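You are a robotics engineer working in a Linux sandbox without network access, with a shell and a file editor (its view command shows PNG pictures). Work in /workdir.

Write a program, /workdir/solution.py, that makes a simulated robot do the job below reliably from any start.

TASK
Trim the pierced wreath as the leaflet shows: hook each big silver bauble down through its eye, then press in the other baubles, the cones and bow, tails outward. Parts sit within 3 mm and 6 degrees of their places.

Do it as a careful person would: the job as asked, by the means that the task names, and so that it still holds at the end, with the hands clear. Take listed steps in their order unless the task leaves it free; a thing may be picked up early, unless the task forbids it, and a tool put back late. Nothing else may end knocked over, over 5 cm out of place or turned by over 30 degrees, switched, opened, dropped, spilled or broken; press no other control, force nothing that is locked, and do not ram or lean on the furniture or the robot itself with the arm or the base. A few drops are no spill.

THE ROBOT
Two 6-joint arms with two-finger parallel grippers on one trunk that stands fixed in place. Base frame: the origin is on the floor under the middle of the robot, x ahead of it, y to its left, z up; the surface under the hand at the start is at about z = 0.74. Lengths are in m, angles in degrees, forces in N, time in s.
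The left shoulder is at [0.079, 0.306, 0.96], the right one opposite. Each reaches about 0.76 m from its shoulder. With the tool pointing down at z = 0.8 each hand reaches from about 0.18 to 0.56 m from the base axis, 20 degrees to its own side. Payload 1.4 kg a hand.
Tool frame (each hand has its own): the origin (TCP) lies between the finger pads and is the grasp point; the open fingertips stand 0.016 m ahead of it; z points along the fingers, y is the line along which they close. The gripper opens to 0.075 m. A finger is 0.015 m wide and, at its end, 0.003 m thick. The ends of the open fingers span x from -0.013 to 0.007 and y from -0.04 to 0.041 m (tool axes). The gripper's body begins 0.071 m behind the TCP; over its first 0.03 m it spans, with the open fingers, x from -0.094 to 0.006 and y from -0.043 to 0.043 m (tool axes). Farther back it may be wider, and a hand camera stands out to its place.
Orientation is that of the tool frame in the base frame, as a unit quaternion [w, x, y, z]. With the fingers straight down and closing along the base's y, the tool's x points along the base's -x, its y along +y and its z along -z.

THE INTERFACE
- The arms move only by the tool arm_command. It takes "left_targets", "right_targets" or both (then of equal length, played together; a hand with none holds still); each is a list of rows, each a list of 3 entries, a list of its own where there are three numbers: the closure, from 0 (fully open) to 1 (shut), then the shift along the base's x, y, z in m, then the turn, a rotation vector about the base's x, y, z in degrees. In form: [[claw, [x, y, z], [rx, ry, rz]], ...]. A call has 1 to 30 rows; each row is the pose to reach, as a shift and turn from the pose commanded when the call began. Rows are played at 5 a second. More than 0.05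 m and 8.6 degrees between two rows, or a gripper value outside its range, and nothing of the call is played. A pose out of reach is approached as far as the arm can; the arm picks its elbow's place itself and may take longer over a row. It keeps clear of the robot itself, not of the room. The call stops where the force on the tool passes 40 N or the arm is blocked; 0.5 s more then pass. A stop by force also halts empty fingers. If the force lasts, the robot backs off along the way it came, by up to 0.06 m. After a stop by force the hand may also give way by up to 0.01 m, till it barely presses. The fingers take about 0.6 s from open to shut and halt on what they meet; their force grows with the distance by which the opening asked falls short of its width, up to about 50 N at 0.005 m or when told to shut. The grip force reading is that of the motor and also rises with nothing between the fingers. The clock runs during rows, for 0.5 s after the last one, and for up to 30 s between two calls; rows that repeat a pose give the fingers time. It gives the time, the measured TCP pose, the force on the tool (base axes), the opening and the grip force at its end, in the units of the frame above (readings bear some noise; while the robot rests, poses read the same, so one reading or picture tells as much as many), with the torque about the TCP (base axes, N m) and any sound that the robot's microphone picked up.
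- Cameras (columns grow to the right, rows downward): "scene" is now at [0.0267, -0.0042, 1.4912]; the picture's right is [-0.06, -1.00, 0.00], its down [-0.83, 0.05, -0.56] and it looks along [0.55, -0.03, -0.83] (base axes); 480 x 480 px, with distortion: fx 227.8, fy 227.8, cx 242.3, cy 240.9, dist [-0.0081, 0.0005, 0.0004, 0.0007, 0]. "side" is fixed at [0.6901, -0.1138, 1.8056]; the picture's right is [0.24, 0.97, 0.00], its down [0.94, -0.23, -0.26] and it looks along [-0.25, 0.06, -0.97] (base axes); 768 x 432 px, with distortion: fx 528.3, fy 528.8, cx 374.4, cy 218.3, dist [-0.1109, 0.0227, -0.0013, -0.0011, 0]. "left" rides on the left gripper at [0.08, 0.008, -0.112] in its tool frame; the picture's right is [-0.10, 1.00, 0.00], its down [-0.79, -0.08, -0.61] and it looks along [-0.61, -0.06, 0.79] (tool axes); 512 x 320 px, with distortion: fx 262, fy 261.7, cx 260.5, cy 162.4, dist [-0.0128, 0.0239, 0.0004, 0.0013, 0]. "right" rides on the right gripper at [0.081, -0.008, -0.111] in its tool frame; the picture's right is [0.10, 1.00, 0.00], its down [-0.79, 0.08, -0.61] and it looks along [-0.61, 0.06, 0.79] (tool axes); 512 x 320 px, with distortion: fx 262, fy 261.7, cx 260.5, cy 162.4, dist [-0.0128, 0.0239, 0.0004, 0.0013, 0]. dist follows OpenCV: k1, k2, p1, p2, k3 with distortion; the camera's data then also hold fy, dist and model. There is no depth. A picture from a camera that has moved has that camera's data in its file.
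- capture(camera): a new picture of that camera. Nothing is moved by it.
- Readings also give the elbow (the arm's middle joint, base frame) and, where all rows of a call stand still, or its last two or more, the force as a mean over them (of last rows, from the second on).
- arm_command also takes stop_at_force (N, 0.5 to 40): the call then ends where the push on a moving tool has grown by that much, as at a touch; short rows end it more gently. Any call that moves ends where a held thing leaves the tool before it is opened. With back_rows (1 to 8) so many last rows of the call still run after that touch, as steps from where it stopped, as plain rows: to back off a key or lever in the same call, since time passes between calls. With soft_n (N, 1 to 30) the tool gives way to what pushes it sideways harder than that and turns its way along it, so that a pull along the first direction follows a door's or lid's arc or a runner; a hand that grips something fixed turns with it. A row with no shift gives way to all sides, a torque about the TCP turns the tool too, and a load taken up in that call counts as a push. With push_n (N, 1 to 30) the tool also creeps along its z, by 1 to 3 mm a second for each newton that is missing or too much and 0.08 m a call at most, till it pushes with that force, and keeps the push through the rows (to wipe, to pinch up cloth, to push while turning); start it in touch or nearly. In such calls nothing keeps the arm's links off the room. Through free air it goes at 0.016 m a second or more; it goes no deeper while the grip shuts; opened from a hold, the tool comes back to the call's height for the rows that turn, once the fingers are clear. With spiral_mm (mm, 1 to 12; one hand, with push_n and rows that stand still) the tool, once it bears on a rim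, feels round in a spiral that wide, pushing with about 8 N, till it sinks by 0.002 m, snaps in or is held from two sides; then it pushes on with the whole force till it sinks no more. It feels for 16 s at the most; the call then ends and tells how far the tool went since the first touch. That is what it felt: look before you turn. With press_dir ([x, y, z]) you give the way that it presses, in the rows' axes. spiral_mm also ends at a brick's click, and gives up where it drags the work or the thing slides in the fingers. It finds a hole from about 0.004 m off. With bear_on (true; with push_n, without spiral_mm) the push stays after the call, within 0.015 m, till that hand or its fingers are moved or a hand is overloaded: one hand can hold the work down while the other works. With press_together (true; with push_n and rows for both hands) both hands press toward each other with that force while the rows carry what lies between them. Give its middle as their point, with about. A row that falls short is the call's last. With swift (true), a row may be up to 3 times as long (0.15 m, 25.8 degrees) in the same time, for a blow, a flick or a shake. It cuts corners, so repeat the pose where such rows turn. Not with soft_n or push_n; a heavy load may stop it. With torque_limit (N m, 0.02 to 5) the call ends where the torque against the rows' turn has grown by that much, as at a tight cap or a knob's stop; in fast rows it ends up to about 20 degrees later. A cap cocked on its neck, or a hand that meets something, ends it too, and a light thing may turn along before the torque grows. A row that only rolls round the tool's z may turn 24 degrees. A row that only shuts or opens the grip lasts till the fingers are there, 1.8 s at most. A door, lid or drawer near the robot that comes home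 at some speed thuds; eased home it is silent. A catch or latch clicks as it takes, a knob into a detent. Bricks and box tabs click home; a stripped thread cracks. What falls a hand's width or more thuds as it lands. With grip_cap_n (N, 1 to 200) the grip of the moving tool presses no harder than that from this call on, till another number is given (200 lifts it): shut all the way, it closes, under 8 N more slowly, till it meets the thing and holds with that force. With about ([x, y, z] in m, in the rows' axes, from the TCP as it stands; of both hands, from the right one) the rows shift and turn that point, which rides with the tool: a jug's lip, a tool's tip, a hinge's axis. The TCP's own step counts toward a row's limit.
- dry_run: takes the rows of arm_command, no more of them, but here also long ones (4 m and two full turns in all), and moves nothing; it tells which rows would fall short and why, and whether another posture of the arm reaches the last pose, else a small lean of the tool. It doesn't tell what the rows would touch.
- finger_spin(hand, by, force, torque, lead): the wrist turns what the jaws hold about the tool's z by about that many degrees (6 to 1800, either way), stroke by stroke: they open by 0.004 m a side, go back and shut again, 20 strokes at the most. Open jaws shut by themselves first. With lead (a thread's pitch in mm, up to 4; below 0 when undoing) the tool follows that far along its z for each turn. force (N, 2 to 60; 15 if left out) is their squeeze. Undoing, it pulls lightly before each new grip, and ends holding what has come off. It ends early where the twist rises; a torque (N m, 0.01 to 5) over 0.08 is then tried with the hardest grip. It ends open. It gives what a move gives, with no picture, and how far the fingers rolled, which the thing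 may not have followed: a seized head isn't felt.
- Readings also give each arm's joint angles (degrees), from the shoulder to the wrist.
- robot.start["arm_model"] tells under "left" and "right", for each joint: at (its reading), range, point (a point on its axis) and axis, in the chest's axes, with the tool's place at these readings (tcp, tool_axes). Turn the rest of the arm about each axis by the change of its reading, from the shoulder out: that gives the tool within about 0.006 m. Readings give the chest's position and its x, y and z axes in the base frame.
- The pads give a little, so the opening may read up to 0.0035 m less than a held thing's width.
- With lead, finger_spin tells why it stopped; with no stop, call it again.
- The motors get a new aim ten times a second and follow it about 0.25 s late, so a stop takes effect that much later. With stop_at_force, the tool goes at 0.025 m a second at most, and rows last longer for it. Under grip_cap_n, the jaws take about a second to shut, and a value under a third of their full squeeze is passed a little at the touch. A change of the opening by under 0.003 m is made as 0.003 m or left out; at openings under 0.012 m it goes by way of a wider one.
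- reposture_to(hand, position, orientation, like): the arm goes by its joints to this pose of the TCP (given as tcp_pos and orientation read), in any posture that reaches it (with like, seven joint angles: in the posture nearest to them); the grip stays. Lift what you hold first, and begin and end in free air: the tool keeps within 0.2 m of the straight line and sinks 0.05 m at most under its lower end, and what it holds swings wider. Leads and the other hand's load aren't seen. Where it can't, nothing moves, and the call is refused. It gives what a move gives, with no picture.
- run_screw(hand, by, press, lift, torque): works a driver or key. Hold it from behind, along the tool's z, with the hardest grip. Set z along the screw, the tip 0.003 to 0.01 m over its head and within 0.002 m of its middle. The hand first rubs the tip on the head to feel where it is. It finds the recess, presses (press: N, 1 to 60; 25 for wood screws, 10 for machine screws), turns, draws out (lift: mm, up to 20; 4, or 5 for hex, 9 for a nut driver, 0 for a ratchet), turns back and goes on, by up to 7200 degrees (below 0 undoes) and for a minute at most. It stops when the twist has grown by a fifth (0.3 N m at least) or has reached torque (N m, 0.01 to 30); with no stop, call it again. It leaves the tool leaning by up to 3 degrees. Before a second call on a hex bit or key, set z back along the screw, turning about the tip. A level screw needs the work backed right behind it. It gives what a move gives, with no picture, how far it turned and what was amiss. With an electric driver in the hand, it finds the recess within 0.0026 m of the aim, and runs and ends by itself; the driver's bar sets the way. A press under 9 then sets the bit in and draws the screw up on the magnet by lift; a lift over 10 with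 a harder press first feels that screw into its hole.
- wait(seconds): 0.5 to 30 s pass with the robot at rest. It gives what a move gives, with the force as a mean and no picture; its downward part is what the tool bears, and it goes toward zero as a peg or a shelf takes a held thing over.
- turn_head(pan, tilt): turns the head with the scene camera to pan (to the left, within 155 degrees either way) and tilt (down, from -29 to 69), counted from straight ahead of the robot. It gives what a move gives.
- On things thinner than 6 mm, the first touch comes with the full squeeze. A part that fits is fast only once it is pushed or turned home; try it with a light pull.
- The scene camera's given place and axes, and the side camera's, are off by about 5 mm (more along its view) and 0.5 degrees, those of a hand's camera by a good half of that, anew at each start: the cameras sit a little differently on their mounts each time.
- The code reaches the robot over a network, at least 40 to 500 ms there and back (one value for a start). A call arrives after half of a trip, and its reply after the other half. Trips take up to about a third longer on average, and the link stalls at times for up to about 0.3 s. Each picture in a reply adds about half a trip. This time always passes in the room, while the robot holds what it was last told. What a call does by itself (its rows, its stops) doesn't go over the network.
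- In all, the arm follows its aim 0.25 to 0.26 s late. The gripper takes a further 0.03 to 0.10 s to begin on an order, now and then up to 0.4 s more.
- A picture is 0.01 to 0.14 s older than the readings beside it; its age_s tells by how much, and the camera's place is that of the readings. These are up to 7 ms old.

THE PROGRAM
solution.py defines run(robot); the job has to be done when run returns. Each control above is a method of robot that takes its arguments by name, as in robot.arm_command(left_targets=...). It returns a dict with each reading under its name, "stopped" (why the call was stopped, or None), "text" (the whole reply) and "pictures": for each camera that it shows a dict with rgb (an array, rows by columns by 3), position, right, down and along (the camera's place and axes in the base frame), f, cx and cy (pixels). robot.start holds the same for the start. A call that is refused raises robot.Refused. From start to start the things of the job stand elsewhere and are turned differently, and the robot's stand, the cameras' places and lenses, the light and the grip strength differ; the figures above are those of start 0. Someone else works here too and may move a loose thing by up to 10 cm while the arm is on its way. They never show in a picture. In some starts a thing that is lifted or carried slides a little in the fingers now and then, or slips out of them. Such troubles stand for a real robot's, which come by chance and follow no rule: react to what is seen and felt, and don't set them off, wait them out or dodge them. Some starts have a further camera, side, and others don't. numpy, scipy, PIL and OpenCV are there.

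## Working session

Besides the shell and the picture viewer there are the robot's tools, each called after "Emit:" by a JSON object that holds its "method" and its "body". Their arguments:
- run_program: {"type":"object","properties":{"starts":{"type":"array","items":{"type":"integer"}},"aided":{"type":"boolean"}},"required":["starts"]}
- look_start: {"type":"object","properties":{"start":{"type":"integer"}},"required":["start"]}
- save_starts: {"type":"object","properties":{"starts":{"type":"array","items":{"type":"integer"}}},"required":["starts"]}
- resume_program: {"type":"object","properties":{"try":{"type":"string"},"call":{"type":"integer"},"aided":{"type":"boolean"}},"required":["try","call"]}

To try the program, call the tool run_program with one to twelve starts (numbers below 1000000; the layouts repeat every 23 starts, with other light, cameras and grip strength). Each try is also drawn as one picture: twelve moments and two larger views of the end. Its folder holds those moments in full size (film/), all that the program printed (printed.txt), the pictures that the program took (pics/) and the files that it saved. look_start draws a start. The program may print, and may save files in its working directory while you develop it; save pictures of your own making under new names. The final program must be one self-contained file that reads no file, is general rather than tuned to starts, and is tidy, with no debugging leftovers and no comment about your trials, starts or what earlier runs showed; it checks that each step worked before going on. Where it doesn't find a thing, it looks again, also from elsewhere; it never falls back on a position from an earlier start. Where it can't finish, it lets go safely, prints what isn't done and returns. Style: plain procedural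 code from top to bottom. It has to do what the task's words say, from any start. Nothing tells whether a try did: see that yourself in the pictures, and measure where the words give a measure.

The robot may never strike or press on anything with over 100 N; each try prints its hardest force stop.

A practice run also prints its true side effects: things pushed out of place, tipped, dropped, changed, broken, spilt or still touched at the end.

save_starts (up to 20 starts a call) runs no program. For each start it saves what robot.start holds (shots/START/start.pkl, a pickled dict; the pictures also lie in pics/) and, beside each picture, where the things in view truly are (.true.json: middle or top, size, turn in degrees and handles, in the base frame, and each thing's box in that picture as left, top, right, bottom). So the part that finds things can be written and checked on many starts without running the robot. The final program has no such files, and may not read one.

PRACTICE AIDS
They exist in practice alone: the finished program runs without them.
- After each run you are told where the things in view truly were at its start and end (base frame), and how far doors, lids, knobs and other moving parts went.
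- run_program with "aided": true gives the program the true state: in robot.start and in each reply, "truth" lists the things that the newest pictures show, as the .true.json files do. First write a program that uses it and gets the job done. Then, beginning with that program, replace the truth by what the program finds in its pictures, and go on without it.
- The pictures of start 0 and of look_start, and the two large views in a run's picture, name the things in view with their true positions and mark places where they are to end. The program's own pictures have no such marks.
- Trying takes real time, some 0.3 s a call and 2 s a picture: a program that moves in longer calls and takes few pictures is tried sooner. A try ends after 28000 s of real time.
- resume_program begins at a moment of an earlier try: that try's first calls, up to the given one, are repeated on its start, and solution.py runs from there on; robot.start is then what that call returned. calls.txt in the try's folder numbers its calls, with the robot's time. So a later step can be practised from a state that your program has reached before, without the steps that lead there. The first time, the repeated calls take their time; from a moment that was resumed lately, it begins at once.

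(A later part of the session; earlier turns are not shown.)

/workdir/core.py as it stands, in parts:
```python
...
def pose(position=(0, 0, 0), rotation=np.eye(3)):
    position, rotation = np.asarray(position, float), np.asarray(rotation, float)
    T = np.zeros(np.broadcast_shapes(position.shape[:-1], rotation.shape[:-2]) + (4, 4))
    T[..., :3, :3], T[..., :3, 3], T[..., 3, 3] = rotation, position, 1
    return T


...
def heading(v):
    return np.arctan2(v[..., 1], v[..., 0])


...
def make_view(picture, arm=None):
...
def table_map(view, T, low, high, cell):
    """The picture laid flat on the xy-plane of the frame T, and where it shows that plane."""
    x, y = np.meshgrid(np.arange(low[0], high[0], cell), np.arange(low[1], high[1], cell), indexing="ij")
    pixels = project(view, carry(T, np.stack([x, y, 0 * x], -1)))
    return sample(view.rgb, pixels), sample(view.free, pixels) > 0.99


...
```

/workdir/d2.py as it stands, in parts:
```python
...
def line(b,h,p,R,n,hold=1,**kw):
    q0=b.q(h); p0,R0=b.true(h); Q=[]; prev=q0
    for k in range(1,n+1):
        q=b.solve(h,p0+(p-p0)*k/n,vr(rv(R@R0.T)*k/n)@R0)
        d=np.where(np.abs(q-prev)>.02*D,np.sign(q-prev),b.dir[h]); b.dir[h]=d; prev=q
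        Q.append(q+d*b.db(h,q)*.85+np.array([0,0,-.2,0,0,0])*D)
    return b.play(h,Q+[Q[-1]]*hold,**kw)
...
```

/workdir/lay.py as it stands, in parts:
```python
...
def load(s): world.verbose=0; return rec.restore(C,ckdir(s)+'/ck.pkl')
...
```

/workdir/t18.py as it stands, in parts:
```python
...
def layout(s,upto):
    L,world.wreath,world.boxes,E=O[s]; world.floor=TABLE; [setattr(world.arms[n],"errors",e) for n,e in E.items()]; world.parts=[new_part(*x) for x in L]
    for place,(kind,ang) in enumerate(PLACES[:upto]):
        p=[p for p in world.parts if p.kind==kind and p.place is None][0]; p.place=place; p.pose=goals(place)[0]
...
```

```bash
cd /workdir && cat src/b_wreath.py; cat src/c_room.py
```

```text
# ---------------------------------------------------------------- pictures

def project(view, points, T=None):
    """Pixels of points as seen by the view's camera, or by that camera at the pose T."""
    local = carry(inverse(view.pose if T is None else T), points)
    depth = np.maximum(local[..., 2], 0.005)
    x, y = np.clip(local[..., 0] / depth, -2, 2), np.clip(local[..., 1] / depth, -2, 2)
    k1, k2, p1, p2 = view.dist[:4]
    r2 = x * x + y * y
    radial = 1 + r2 * (k1 + r2 * k2)
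    bent = np.stack([x * radial + 2 * p1 * x * y + p2 * (r2 + 2 * x * x),
                     y * radial + 2 * p2 * x * y + p1 * (r2 + 2 * y * y)], -1)
    return bent * view.focal + view.centre


def rays(view, pixels):
    K = np.array([[view.focal[0], 0, view.centre[0]], [0, view.focal[1], view.centre[1]], [0, 0, 1]])
    flat = cv2.undistortPoints(np.array(pixels, float).reshape(-1, 1, 2), K, view.dist)[:, 0]
    return unit(np.c_[flat, np.ones(len(flat))] @ view.pose[:3, :3].T)


def sample(image, pixels):
    if not pixels.size:
        return np.zeros(pixels.shape[:-1] + image.shape[2:], np.float32)
    grid = pixels.astype(np.float32).reshape(len(pixels), -1, 2)
    values = cv2.remap(image, grid, None, cv2.INTER_LINEAR, borderMode=cv2.BORDER_REPLICATE)
    return values.reshape(pixels.shape[:-1] + image.shape[2:])


BODY_PIECES = [np.array(list(itertools.product(*spans))) for spans in (((-0.08, -0.008), (-0.036, 0.036), (-0.2, -0.08)),
                                                                       ((0, 0.106), (-0.025, 0.025), (-0.14, -0.1)))]


def gripper_pieces(gap):
    """The gripper as convex sets of corners in the tool frame."""
    finger = FINGER_POINTS[:, :3] + [0, gap / 2, 0]
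    halves = [finger[finger[:, 2] > -0.032], finger[finger[:, 2] < -0.03]]
    slide = np.array(list(itertools.product((-0.098, 0.012), (-0.045, 0.045), (-0.085, -0.055))))
    return halves + [half * [1, -1, 1] for half in halves] + [slide]


def blot(view, pieces, grow):
    mask = np.zeros(view.rgb.shape[:2], np.uint8)
    for corners in pieces:
        cv2.fillConvexPoly(mask, cv2.convexHull(np.round(project(view, corners)).astype(np.int32)), 1)
    return cv2.dilate(mask, np.ones((2 * grow + 1, 2 * grow + 1), np.uint8))


def make_view(picture, arm=None):
    view = Record(rgb=picture["rgb"].astype(np.float32) + 12, dist=np.array(picture.get("dist", np.zeros(5)), float),
                  focal=np.array([picture["f"], picture.get("fy", picture["f"])]),
                  centre=np.array([picture["cx"], picture["cy"]]), arm=arm, cues={}, registered=False, slack=1)
    view.free = np.pad(np.ones(np.array(view.rgb.shape[:2]) - 6, np.float32), 3)
    if arm is None:
        axes = np.stack([picture["right"], picture["down"], picture["along"]], 1)
        view.pose = pose(picture["position"], Rotation.from_matrix(axes).as_matrix())
    else:
        view.q, view.lean, view.tool = arm.q, arm.lean, tool_of(arm)
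        view.pose, view.rgb = view.tool @ mount(arm), view.rgb * arm.gains
        view.free *= 1 - blot(view, [carry(view.tool, piece) for piece in gripper_pieces(arm.gap)], 4)
        other = other_arm(arm)
        pieces = [carry(tool_of(other), piece) for piece in gripper_pieces(other.gap) + BODY_PIECES]
        view.free *= 1 - blot(view, [piece for piece in pieces if carry(inverse(view.pose), piece)[:, 2].min() > 0.02], 2)
        arm.view = view
    return view


def look(arm=None):
    """A new picture from an arm's camera, or from the head."""
    name = arm.name if arm else "scene"
    return make_view(world.robot.capture(camera=name)["pictures"][name], arm)


def in_sight(eye, points, spheres):
    """Whether no sphere stands between the eye and each point."""
    if not len(spheres):
        return np.ones(points.shape[:-1], bool)
    sight, offsets = points - eye, spheres[:, :3] - eye
    along = unit(sight) @ offsets.T
    aside = (offsets ** 2).sum(1) - along ** 2
    return ~((aside < spheres[:, 3] ** 2) & (along > 0) & (along < norm(sight)[..., None])).any(-1)


def seen(view, points, T=None):
    return sample(view.free, project(view, points, T)[:, None])[:, 0] > 0.99


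def table_map(view, T, low, high, cell):
    """The picture laid flat on the xy-plane of the frame T, and where it shows that plane."""
    x, y = np.meshgrid(np.arange(low[0], high[0], cell), np.arange(low[1], high[1], cell), indexing="ij")
    pixels = project(view, carry(T, np.stack([x, y, 0 * x], -1)))
    return sample(view.rgb, pixels), sample(view.free, pixels) > 0.99


def standpoints(arm, target, near, far, slant=60 * DEG):
    """Joint angles and camera poses from which the target shows above the fingers."""
    count = 4000
    sight = downward(count, slant)
    cameras = sight @ turn(0, -random.uniform(13, 23, count) * DEG) @ turn(1, random.uniform(-22, 22, count) * DEG)
    cameras[:, :3, 3] = target - sight[:, :3, 2] * random.uniform(near, far, count)[:, None]
    q = joints_for(arm, cameras @ inverse(mount(arm)))
    reached = joint_room(q) > 4 * DEG
    return q[reached], cameras[reached]


def safe_ones(arm, q, merit, count, room=0.015):
    """The indices of about count of the best joint angles at which the arm has room."""
    order, found = np.argsort(-merit), []
    for first in range(0, len(q), 40):
        if len(found) < count * (1 - first / 800) or not found:
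            batch = order[first:first + 40]
            found += list(batch[room_at(arm, q[batch]).min(0) > room])
    return np.array(found, int)


def look_from_best(arm, q, merit, room=0.015):
    """Go to the best of the given joint angles that is safe, and take a picture."""
    merit = merit - 0.15 * joint_distance(arm.q, q)
    for i in safe_ones(arm, q, merit, 8, room)[:8]:
        try:
            travel(arm, q[i])
            return look(arm)
        except Trouble as trouble:
            print(trouble)
    raise Trouble(f"the {arm.name} arm has no place to look from")


# ---------------------------------------------------------------- the wreath

# The leaflet's plan: each place's kind and its angle on the circle of holes, the bow at the bottom.
PLACES = [("silver", -28.48), ("silver", -151.51), ("silver", 82.46), ("hook", -9.3), ("hook", -170.84),
          ("hook", 101.79), ("red", 54.95), ("red", -56), ("red", -124), ("gold", 12.43), ("gold", 167.5),
          ("gold", 123.54), ("cone", 33.58), ("cone", 145.46), ("bow", -90)]
HOLE_CIRCLE, OUTER_RIM, INNER_RIM, RIM_ROUNDING, CHAMFER = 0.112, 0.1369, 0.0869, 0.0026, 0.0017
WREATH_COLOUR = np.array([170, 181, 123])
BORES = {"silver": 0.0178, "red": 0.0056, "gold": 0.0056, "cone": 0.0022, "bow": 0.0022, "hook": 0.0015}


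def greenness(rgb):
    return np.log(rgb) @ np.array([-0.75, 1, -0.25], np.float32)


def ball_rims(eye, centres, radius):
    """Points around each ball that lie on its outline as seen from the eye."""
    sight = centres - eye
    across = unit(np.cross(sight, [0.8, 0.6, 0.01]))
    radius = radius / np.sqrt(1 - np.minimum(radius / norm(sight), 0.9) ** 2)
    axes = np.stack([across, np.cross(unit(sight), across)], 1) * radius[:, None, None]
    return centres[:, None] + polar(1, np.arange(32) * np.pi / 16)[:, :2] @ axes


def wreath_outline(eye):
    """Points on the edges of the wreath's top, holes and baubles, with tangents, weights and bores, in its frame."""
    edges = []
    for radius, side, count in ((OUTER_RIM, 1, 180), (INNER_RIM, -1, 120)):
        out = polar(1, np.arange(count) * 2 * np.pi / count)
        core = out * (radius - side * RIM_ROUNDING) - UP * RIM_ROUNDING
        slope = np.arctan2(-side * ((eye - core) * out).sum(1), (eye - core)[:, 2])
        angle = np.where(slope > 0, np.pi / 2 - slope, 0.9)[:, None]
        edges.append((core + RIM_ROUNDING * (out * side * np.sin(angle) + UP * np.cos(angle)),
                      side * np.cross(UP, out), np.where(slope > 0.15, 1, 0.3), np.full(count, radius)))
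    for kind, angle in PLACES:
        count, chamfer = {"silver": 32, "red": 16, "gold": 16}.get(kind, 8), CHAMFER * (kind != "silver")
        out = polar(1, np.arange(count) * 2 * np.pi / count)
        throat = polar(HOLE_CIRCLE, angle * DEG, -chamfer) + out * BORES[kind]
        covered = ((eye - throat) * out).sum(1) > (eye - throat)[:, 2]
        edges.append((throat + covered[:, None] * chamfer * (out + UP), np.cross(out, UP),
                      np.full(count, 1 if count > 8 else 0.7), np.full(count, BORES[kind])))
    for part in world.parts:
        if part.place is not None and part.shape.radius:
            centre = carry(inverse(world.wreath), part.pose[None, :3, 3])[0]
            rim = ball_rims(eye, centre[None], part.shape.radius)[0]
            edges.append((rim, np.cross(rim - centre, unit(eye - centre)) / part.shape.radius, np.full(32, 0.5), np.zeros(32)))
    return [np.concatenate(column) for column in zip(*edges)]


def edge_profiles(image, pixels, normals, reach):
    """Colours just inside and outside of each pixel, as it slides by half pixels along its normal."""
    slide = np.arange(-reach - 2, reach + 2.01, 0.5)
    line = pixels[:, None] + normals[:, None] * slide[:, None]
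    across = normals[:, None, ::-1] * [-0.7, 0.7]
    profile = (sample(image, line - across) + sample(image, line) + sample(image, line + across)) / 3
    smooth = (profile[:, :-3] + profile[:, 1:-2] + profile[:, 2:-1] + profile[:, 3:]) / 4
    return slide[4:-4], smooth[:, :-5], smooth[:, 5:], profile[:, 4:-4]


def strongest(slide, strength, merit):
    """Where along each profile the best peak of strength lies, how strong it is and its merit."""
    peak = np.zeros(strength.shape, bool)
    peak[:, 1:-1] = (strength[:, 1:-1] >= strength[:, 2:]) & (strength[:, 1:-1] >= strength[:, :-2])
    i, j = np.arange(len(peak)), np.clip((merit * peak).argmax(1), 1, len(slide) - 2)
    before, at, after = strength[i, j - 1], strength[i, j], strength[i, j + 1]
    between = np.clip((before - after) / np.minimum(before - 2 * at + after, -1e-6), -1, 1)
    return slide[j] + 0.25 * between, at, (merit * peak)[i, j]


SMALL_STEPS = np.vstack([np.zeros(6), np.eye(6) * 1e-5])


def fit_wreath(view, camera, reaches, spread):
    """Refine the camera's pose in the wreath's frame, and tell what share of the rims and of the holes is met."""
    prior, stiffness = camera, np.diag(np.repeat(spread, 3) ** -2.0)
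    covers = placed(inverse(world.wreath), np.vstack(part_spheres() + [np.zeros((0, 4))])) + [0, 0, 0, 0.003]
    for held in world.parts:
        if held.holder:
            T = camera @ inverse(view.pose) @ tool_of(held.holder) @ held.in_hand
            covers = np.vstack([covers, placed(T, held.shape.spheres) + [0, 0, 0, 0.004]])
    for reach in reaches:
        points, tangents, weights, bores = wreath_outline(camera[:3, 3])
        use = seen(view, points, camera) & in_sight(camera[:3, 3], points * 0.99 + camera[:3, 3] * 0.01, covers)
        use &= (bores > 0.003) | (bores == 0) | (reach < 4)
        if use.sum() < 40:
            return Record(camera=camera, information=None, shares=np.zeros(2), counts=np.zeros(2))
        points, tangents, weights, bores = points[use], tangents[use], weights[use], bores[use]
        pixels = project(view, points, camera)
        normals = unit(project(view, points + tangents * 1e-4, camera) - pixels)[:, ::-1] * [-1, 1]
        slide, inside, outside, _ = edge_profiles(view.rgb, pixels, normals, reach)
        step = (inside - outside) / inside.mean((1, 2), keepdims=True)
        strength = np.where(((bores > 0.05) | (bores == 0))[:, None], norm(step) / 1.7, step.mean(2))
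        merit = np.minimum(strength, 0.3 + 0.1 * strength) * ((greenness(inside) > 0.06) | (bores == 0)[:, None])
        offset, strength, merit = strongest(slide, strength, merit * np.exp(-0.5 * (slide / reach) ** 2))
        found, trust = pixels + normals * offset[:, None], weights * np.minimum(strength / 0.2, 1) * (merit > 0.05)
        for _ in range(3):
            misses = ((project(view, points, nudged(camera, SMALL_STEPS)) - found) * normals).sum(-1)
            miss, J = misses[0], (misses[1:] - misses[0]).T / 1e-5
            weighted = J.T * trust / (1 + (4 * miss / reach) ** 2) / 0.5
            information = weighted @ J
            camera = nudged(camera, -np.linalg.solve(information + stiffness,
                                                     weighted @ miss + stiffness @ difference(camera, prior)))
    met, groups = (merit > 0.05) & (np.abs(miss) < 0.8), np.array([bores > 0.05, bores < 0.05])
    return Record(camera=camera, information=information, shares=groups @ (met * weights) / (groups @ weights + 2),
                  counts=groups.sum(1))


def centre_on_green(view, camera, span):
    """Shift the camera in the wreath's frame till the green ring lies where it should."""
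    cell, size = 0.003, 0.15
    colours, shown = table_map(view, view.pose @ inverse(camera), [-size - span] * 2, [size + span] * 2, cell)
    green, light = (greenness(colours) > 0.08) & shown, np.log(colours).mean(2)
    if green.sum() < 50:
        return camera
    green &= light > np.median(light[green]) - 0.35
    radius = np.hypot(*np.meshgrid(*[np.arange(-size, size, cell)] * 2))
    ring = np.where((radius > INNER_RIM) & (radius < OUTER_RIM), 1, -0.5 * ((radius > 0.07) & (radius < size)))
    match = cv2.matchTemplate(np.where(green, 1, -0.5 * shown).astype(np.float32), ring.astype(np.float32),
                              cv2.TM_CCORR)
    return shifted(camera, np.r_[span - cell * np.array(np.unravel_index(match.argmax(), match.shape)), 0])


def spins_of_holes(view, camera, span):
    """The camera turned about the wreath's axis so that dark spots lie on its holes, likeliest first."""
    angles = np.arange(0, 360, 0.5)
    pixels = project(view, polar(np.arange(0.095, 0.128, MM), angles[:, None] * DEG), camera)
    colours = sample(view.rgb, pixels)
    light = np.log(colours).mean(2)
    shown = ((sample(view.free, pixels) > 0.99) & (greenness(colours) > 0.03)).mean(1) > 0.6
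    dark = np.clip(np.percentile(light, 75, axis=1) - light[:, 12:21].mean(1), 0, 0.5) * shown
    pattern = np.zeros(len(angles))
    for kind, angle in PLACES:
        away = (angles - angle + 180) % 360 - 180
        bump = np.exp(-0.5 * (away / 1.6) ** 2) - 0.4 * np.exp(-0.5 * (away / 4) ** 2)
        pattern += {"silver": 0, "hook": 0.1, "cone": 0.4, "bow": 0.4}.get(kind, 1) * bump
    shifts = np.arange(-2 * span, 2 * span + 1)
    match = np.array([dark @ np.roll(pattern, shift) for shift in shifts])
    peaks = [i for i in np.argsort(-match) if match[i] == match[max(i - 6, 0):i + 7].max()]
    unturned = [0, 5, -5] if world.parts else []
    return [turn(2, angle * DEG) @ camera for angle in [*-shifts[peaks[:4]] / 2, *unturned]]


def search_wreath(view, span):
    """The camera's pose in the wreath's frame where the wreath may lie up to span off and turned any way."""
    spread = (0.02, 3 * DEG)
    camera = centre_on_green(view, inverse(world.wreath) @ view.pose, span)
    camera = fit_wreath(view, camera, (14, 9, 6), spread).camera
    return max((fit_wreath(view, spun, (6, 4, 3, 2, 2), spread) for spun in spins_of_holes(view, camera, 180)),
               key=lambda fit: fit.shares.min())


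def levelled(T, height):
    return pose([*T[:2, 3], height]) @ turn(2, heading(T[:3, 0]))


def glance_at_wreath():
    """Find the wreath roughly in the head camera's picture."""
    if world.wreath is None:
        world.wreath = pose([0.45, 0, WREATH_TOP])
    for pan, tilt in ((0, 60), (15, 52), (-15, 66)):
        take_readings(world.robot.turn_head(pan=pan, tilt=tilt))
        view = look()
        camera = centre_on_green(view, inverse(world.wreath) @ view.pose, 0.3)
        T = levelled(view.pose @ inverse(camera), WREATH_TOP)
        colours, _ = table_map(view, T, (-0.15, -0.15), (0.15, 0.15), 0.005)
        if (greenness(colours) > 0.08).mean() > 0.22:
            world.wreath = T
            return view
    raise Trouble("the wreath is not to be seen")


def is_on_wreath(T):
    return abs(norm(T[:2, 3] - world.wreath[:2, 3]) - HOLE_CIRCLE) < 0.025 and T[2, 3] > WREATH_TOP


def register(view):
    """Set a view's pose right by the wreath, if it shows enough of that; gives the correction that this takes."""
    fit = fit_wreath(view, inverse(world.wreath) @ view.pose, (5, 3, 2, 2), (0.4 * MM, 0.06 * DEG))
    correction = world.wreath @ fit.camera @ inverse(view.pose)
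    print("  register", view.arm.name, fit.shares, fit.counts, difference(inverse(correction) @ world.wreath, world.wreath) * np.repeat([1e3, 1 / DEG], 3))  #D
    if ((fit.shares < [0.4, 0.22]) & (fit.counts > 50)).any() and not world.wreath_sure:
        raise WreathLost("the wreath is not where it was")
    view.registered = (fit.shares > [0.55, 0.38]).all()
    view.slack = 1 if view.registered else 3
    view.pose = world.wreath @ fit.camera if view.registered else view.pose
    return correction if view.registered else np.eye(4)


# ---------------------------------------------------------------- calibration

WREATH_SPREAD = np.array([0.05, 0.05, 0.0003, 0.0005, 0.0005, 0.2])
READING_NOISE = np.repeat([0.35 * MM, 0.06 * DEG], 3)


def predicted_cameras(arm, q, lean, unknowns, wreath):
    """Camera poses in the wreath's frame for sets of unknowns: the arm's errors and a nudge of the wreath."""
    errors = unknowns[..., None, :-6]
    return inverse(nudged(wreath, unknowns[..., None, -6:])) @ true_tool(arm, q, lean, errors) @ mount(arm, errors)


def solve_errors(views, wreath):
    """Fit both arms' errors and the wreath's pose to views of the wreath; gives each arm's covariance."""
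    arms, size = list(world.arms.values()), len(ERROR_MEAN)
    mean, spread = np.r_[ERROR_MEAN, ERROR_MEAN, np.zeros(6)], np.r_[ERROR_SPREAD, ERROR_SPREAD, WREATH_SPREAD]
    x = np.r_[arms[0].errors, arms[1].errors, difference(world.wreath, wreath)]
    columns = {arm.name: np.r_[k * size:(k + 1) * size, 2 * size:2 * size + 6] for k, arm in enumerate(arms)}
    for rounds in range(6):
        normal, gradient = np.diag(spread ** -2), (x - mean) / spread ** 2
        for arm in arms:
            own, c = [view for view in views if view.arm is arm], columns[arm.name]
            if not own:
                continue
            q, lean, cameras, weights = (np.array([getattr(view, key) for view in own])
                                         for key in ("q", "lean", "camera", "weight"))
            trials = x[c] + np.vstack([np.zeros(len(c)), np.eye(len(c)) * 1e-6])
            misses = difference(predicted_cameras(arm, q, lean, trials, wreath), cameras)
            J = np.moveaxis(misses[1:] - misses[0], 0, -1) / 1e-6
            if rounds > 1:
                weights = weights / (1 + np.einsum("ni,nij,nj->n", misses[0], weights, misses[0]) / 15)[:, None, None]
            normal[np.ix_(c, c)] += np.einsum("nia,nib->ab", J, weights @ J)
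            gradient[c] += np.einsum("nia,nij,nj->a", J, weights, misses[0])
        x = x - np.linalg.solve(normal, gradient)
    for arm in arms:
        arm.errors = x[columns[arm.name][:size]]
    world.wreath = nudged(wreath, x[-6:])
    return {name: np.linalg.inv(normal)[np.ix_(c, c)] for name, c in columns.items()}


def sensitivity(arm, q):
    """The camera poses expected at the joint angles q, and how they change with the unknowns."""
    unknowns = np.r_[arm.errors, np.zeros(6)]
    trials = unknowns + np.vstack([np.zeros(len(unknowns)), np.eye(len(unknowns)) * 1e-6])
    cameras = predicted_cameras(arm, q, 0.0, trials, world.wreath)
    return cameras[0], np.moveaxis(difference(cameras[1:], cameras[0]), 0, -1) / 1e-6


def sight_wreath(arm, covariance, rough):
    """Look at the wreath from where it tells most about the arm's errors; None if it is not made out."""
    targets = carry(world.wreath, polar(0.03 if rough else 0.08, random.uniform(0, 2 * np.pi, 4000)))
    near, far, slant = (0.3, 0.4, 40) if rough else (0.2, 0.32, 55)
    q, cameras = (column[:200] for column in standpoints(arm, targets, near, far, slant * DEG))
    J = sensitivity(arm, q)[1] / (2 * READING_NOISE[:, None])
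    gain = np.linalg.slogdet(np.eye(6) + J @ covariance @ np.swapaxes(J, 1, 2))[1]
    ring = carry(world.wreath, polar(HOLE_CIRCLE, np.arange(0, 360, 10) * DEG))
    shown = np.array([seen(arm.view, ring, camera).mean() for camera in cameras])
    view = look_from_best(arm, q, gain * np.minimum(shown / (0.8 if rough else 0.55), 1) ** 3, 0.04 if rough else 0.02)
    fit = search_wreath(view, 0.06)
    if fit.shares.min() < 0.48:
        return None
    view.camera = fit.camera
    view.weight = np.linalg.inv(2 * np.linalg.inv(fit.information + np.eye(6)) + np.diag(READING_NOISE ** 2))
    return view


def surprise(view, covariance):
    expected, J = sensitivity(view.arm, view.q[None])
    miss = difference(view.camera, expected[0])
    return miss @ np.linalg.solve(J[0] @ covariance @ J[0].T + np.linalg.inv(view.weight), miss)


def look_at_wreath(arm, near=0.3, far=0.42):
    """A picture of the whole wreath from above."""
    park(other_arm(arm))
    q, cameras = (column[:200] for column in standpoints(arm, world.wreath[:3, 3], near, far, 40 * DEG))
    ring = carry(world.wreath, polar(near / 2, np.arange(0, 360, 10) * DEG))
    return look_from_best(arm, q, 4 * np.array([seen(arm.view, ring, camera).mean() for camera in cameras]), 0.03)


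def find_wreath_again():
    """Find the wreath after it may have been moved, and take what is on it along."""
    world.floor = TABLE + 0.07
    try:
        for arm in sorted(world.arms.values(), key=lambda arm: load_spheres(arm) is not None) * 4:
            view = look_at_wreath(arm)
            fit = search_wreath(view, 0.13)
            print("  wreath again", fit.shares, levelled(view.pose @ inverse(fit.camera), WREATH_TOP)[:2, 3] * 1e3, world.wreath[:2, 3] * 1e3)  #D
            if fit.shares.min() > 0.45:
                move = levelled(view.pose @ inverse(fit.camera), WREATH_TOP) @ inverse(world.wreath)
                for part in world.parts:
                    part.pose = move @ part.pose if is_on_wreath(part.pose) else part.pose
                agreed = norm(difference(move @ world.wreath, world.wreath) * [1, 1, 1, 0, 0, 0.1]) < 0.002
                world.wreath = move @ world.wreath
                if agreed:
                    return
    finally:
        world.floor, world.wreath_sure = TABLE, True


def balance_colours(arm, views):
    """Take the cast out of an arm's camera, by the colour in which it shows the wreath's top."""
    ring, colours = polar(0.097, np.arange(0, 360, 3) * DEG), []
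    for view in views:
        if view.arm is arm:
            colours += list(sample(view.rgb, project(view, ring, view.camera)[None])[0, seen(view, ring, view.camera)])
    arm.gains = (arm.gains * WREATH_COLOUR / np.median(colours, 0)).astype(np.float32)


def calibrate():
    """Learn the arms' errors from pictures of the wreath, which has to lie still meanwhile."""
    left, right = world.arms.values()
    left.errors, right.errors = ERROR_MEAN.copy(), ERROR_MEAN.copy()
    glance_at_wreath()
    views, guess = [], world.wreath
    covariances = solve_errors(views, guess)
    for arm, total in ((left, 11), (right, 23), (left, 24)):
        park(other_arm(arm))
        misses = 0
        while len(views) < total:
            view = sight_wreath(arm, covariances[arm.name], sum(v.arm is arm for v in views) < 3)
            if view and not views:
                guess = world.wreath = levelled(view.pose @ inverse(view.camera), WREATH_TOP)
            if view and surprise(view, covariances[arm.name]) < 80:
                views, misses = views + [view], 0
                covariances = solve_errors(views, guess)
            elif (misses := misses + 1) == 3:
                raise Trouble("the wreath is not where it was")
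    park(left)
    for arm in (left, right):
        balance_colours(arm, views)
    return views


# ---------------------------------------------------------------- the table

LEAFLET_LEAN = 29 * DEG
LEAFLET_SIZE = np.array([0.155, 0.212])
BOARD_TOP = 0.7675
BOARDS = {"left": ([-0.035, 0.29], np.array([0.1205, 0.0705])), "right": ([-0.012, -0.295], np.array([0.1505, 0.0705]))}
SURROUNDINGS = {"wall": ([0.21, -1, 0], [0.5, 1, 0.8]), "back": ([0.05, -0.56, 0], [0.3, -0.36, 0.125]),
                "right end": ([-0.17, -0.9, 0], [0.3, -0.57, 0.33]), "left end": ([-0.32, 0.48, 0], [0.3, 0.8, 0.08])}
DIMPLES = np.array([[-0.075, 0.025], [0, 0.025], [0.075, 0.025]])


def fit_plate(views, centre, lean, size, span, cell):
    """Shift and turn a light rectangle about the vertical till its outline has the most contrast."""
    along = np.linspace(-0.95, 0.95, 16 if span > 0.02 else 40)[:, None]
    sides = [(np.array(normal), np.array(normal[::-1])) for normal in ((1, 0), (-1, 0), (0, 1), (0, -1))]
    edge = np.vstack([(normal + along * tangent) * size for normal, tangent in sides])
    out = np.repeat([normal for normal, _ in sides], len(along), 0) * (cell + 0.5 * MM)
    outline = carry(lean, np.c_[np.vstack([edge - out, edge + out]), np.zeros(2 * len(edge))])
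    steps = np.arange(-span, span + cell / 2, cell)
    shifts = np.array(list(itertools.product(steps, steps, [0])))
    lights = [np.dstack([np.log(view.rgb.sum(-1)), view.free]) for view in views]
    best = (-np.inf, centre)
    for angle in steps[::2] / 0.35:
        T = centre @ turn(2, angle)
        merit = -(norm(shifts) + abs(angle) * 0.1) / span
        for view, light in zip(views, lights):
            inside, outside = np.split(sample(light, project(view, carry(T, outline) + shifts[:, None])), 2, 1)
            shown = np.minimum(inside[..., 1], outside[..., 1]) > 0.99
            merit += (np.clip(inside[..., 0] - outside[..., 0], -0.1, 0.3) * shown).sum(1)
        best = max(best, (merit.max(), shifted(T, shifts[merit.argmax()])), key=lambda pair: pair[0])
    return best[1]


def find_leaflet(view):
    """The leaflet leans back behind the wreath; the space behind it and beyond the work's two ends is kept clear of too."""
    lean = turn(1, LEAFLET_LEAN - np.pi / 2) @ pose([LEAFLET_SIZE[0], 0, 0])
    foot = pose([world.wreath[0, 3] + 0.21, world.wreath[1, 3], TABLE])
    foot = fit_plate([view], foot, lean, LEAFLET_SIZE, 0.08, 0.005)
    world.boxes["leaflet"] = (foot @ lean @ pose([0, 0, -0.06]), np.r_[LEAFLET_SIZE + 0.008, 0.068])
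    for name, (low, high) in SURROUNDINGS.items():
        world.boxes[name] = (pose(foot[:3, 3] + np.add(low, high) / 2), np.subtract(high, low) / 2)


def find_board(name, views, searches=((0.08, 0.005), (0.012, 0.002), (0.004, 0.001))):
    """Find the perforated board on one side of the wreath, in ever finer searches."""
    beside, size = BOARDS[name]
    top = shifted(world.boxes[name][0], 0.03 * UP) if name in world.boxes else pose([*world.wreath[:2, 3] + beside, BOARD_TOP])
    for span, cell in searches:
        top = fit_plate(views, top, np.eye(4), size, span, cell)
    world.boxes[name] = (shifted(top, -0.03 * UP), np.r_[size + 0.0005, 0.03])


def survey(arm):
    """Pictures that show each spot on the arm's side of the table at least twice."""
    side, middle = np.sign(arm.shoulder[1]), world.wreath[:3, 3]
    spots = np.array([[middle[0] + x, middle[1] + side * y, TABLE] for x in np.arange(-0.23, 0.33, 0.03)
                      for y in np.arange(-0.03, 0.54, 0.03)])
    spots = spots[(distance_to_wreath(spots) > 0) & (distance_to_box(spots, world.boxes["leaflet"]) > 0)]
    wanted, views = np.full(len(spots), 2.0), []
    while len(views) < 10 and (wanted > 0).mean() > 0.04:
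        targets = spots[random.choice(len(spots), 4000, p=(wanted + 0.01) / (wanted + 0.01).sum())]
        q, cameras = (column[:200] for column in standpoints(arm, targets, 0.27, 0.42, 50 * DEG))
        merit = np.array([np.minimum(shown_well(arm.view, spots, camera), wanted).sum() for camera in cameras])
        views.append(look_from_best(arm, q, 6 * merit / merit.max(), 0.02))
        wanted = np.maximum(wanted - shown_well(views[-1], spots, views[-1].pose), 0)
    return views


def shown_well(view, spots, camera):
    sight = camera[:3, 3] - spots
    passing = spots + sight * ((TRUNK[0][2, 3] - TABLE) / sight[:, 2:])
    return (seen(view, spots, camera) & (norm(sight) < 0.48) & (unit(sight)[:, 2] > 0.6)
            & (distance_to_box(passing, TRUNK) > 0.01)) * 1.0
```

```bash
cd /workdir && cat > t46.py <<'E'
from t18 import *
import json,glob
ims=[]
for s in range(23):
    layout(s,0); P=np.array([p.pose[:3,3] for p in world.parts]); w=world.wreath[:3,3]
    H=[p for p in world.parts if p.kind=='hook']
    say(s,'wreath',w[:2],'minx %.2f'%(P[:,0].min()-w[0]),'hooks',[(*np.round(p.pose[:2,3],2).tolist(),round(heading(p.pose[:3,2])/DEG)) for p in H])
    if s in (0,3,10,13,16,22):
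        st=pickle.load(open(f'shots/{s}/start.pkl','rb')); v=make_view(st['pictures']['scene'])
        im,ok=table_map(v,pose([w[0],w[1],TABLE]),(-.45,-.6),(.35,.6),.003); im=np.clip(im-12,0,255).astype(np.uint8)[::-1,::-1].copy()
        for x in (-.2,-.3): cv2.line(im,(0,int((.35-x)/.003)),(400,int((.35-x)/.003)),(255,0,0),1)
        ims.append(im)
cv2.imwrite('v/a.png',np.vstack([np.hstack(ims[:3]),np.hstack(ims[3:])])[...,::-1])
E
python3 t46.py
```

```text
0 wreath [ 0.52 -0.01] minx -0.19 hooks [(0.46, 0.2, 15), (0.65, 0.18, -92), (0.33, 0.23, -12)]
1 wreath [0.47 0.09] minx -0.19 hooks [(0.28, 0.18, -37), (0.31, 0.29, -61), (0.63, 0.37, 21)]
2 wreath [ 0.42 -0.06] minx -0.20 hooks [(0.23, 0.22, 24), (0.22, 0.13, 169), (0.23, -0.01, -57)]
3 wreath [0.53 0.  ] minx -0.21 hooks [(0.35, 0.21, -58), (0.32, 0.1, -115), (0.67, 0.23, -28)]
4 wreath [0.42 0.04] minx -0.19 hooks [(0.22, 0.22, -29), (0.23, 0.34, -68), (0.36, 0.25, 0)]
5 wreath [ 0.46 -0.06] minx -0.19 hooks [(0.28, 0.23, -2), (0.49, 0.12, -81), (0.39, 0.34, 27)]
6 wreath [0.5  0.08] minx -0.18 hooks [(0.49, 0.29, -33), (0.77, 0.41, 135), (0.36, 0.3, 34)]
7 wreath [ 0.47 -0.06] minx -0.20 hooks [(0.27, 0.17, 107), (0.27, -0.0, 91), (0.61, 0.17, -9)]
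8 wreath [0.52 0.04] minx -0.19 hooks [(0.66, 0.25, 174), (0.37, 0.23, -23), (0.33, 0.31, -113)]
9 wreath [0.41 0.09] minx -0.19 hooks [(0.25, 0.27, -174), (0.41, 0.31, -178), (0.63, 0.49, 83)]
10 wreath [ 0.42 -0.07] minx -0.15 hooks [(0.54, 0.15, 113), (0.26, 0.15, -2), (0.4, 0.33, 165)]
11 wreath [0.51 0.  ] minx -0.18 hooks [(0.34, 0.2, 178), (0.43, 0.17, -78), (0.73, 0.33, -151)]
12 wreath [0.42 0.04] minx -0.18 hooks [(0.4, 0.23, -155), (0.23, 0.24, -90), (0.57, 0.3, -44)]
13 wreath [ 0.37 -0.06] minx -0.19 hooks [(0.29, 0.13, 163), (0.18, -0.09, -91), (0.58, 0.23, -29)]
14 wreath [0.51 0.16] minx -0.18 hooks [(0.58, 0.33, -105), (0.66, 0.41, 69), (0.33, 0.4, 48)]
15 wreath [0.42 0.09] minx -0.18 hooks [(0.47, 0.3, 89), (0.57, 0.36, -17), (0.3, 0.28, 170)]
16 wreath [ 0.37 -0.02] minx -0.15 hooks [(0.23, 0.28, -18), (0.57, 0.27, -106), (0.49, 0.2, 159)]
17 wreath [0.41 0.01] minx -0.20 hooks [(0.54, 0.2, 176), (0.32, 0.38, -102), (0.21, 0.33, -146)]
18 wreath [0.42 0.08] minx -0.18 hooks [(0.24, 0.33, -175), (0.48, 0.27, -157), (0.59, 0.33, -121)]
19 wreath [0.52 0.09] minx -0.19 hooks [(0.32, 0.42, -110), (0.4, 0.29, -13), (0.62, 0.32, 109)]
20 wreath [0.42 0.09] minx -0.16 hooks [(0.26, 0.32, -74), (0.28, 0.29, -9), (0.51, 0.33, -55)]
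21 wreath [ 0.52 -0.06] minx -0.17 hooks [(0.44, 0.14, -2), (0.64, 0.24, 46), (0.35, 0.15, -56)]
22 wreath [0.45 0.05] minx -0.17 hooks [(0.63, 0.29, -50), (0.47, 0.24, -176), (0.48, 0.45, 85)]
```

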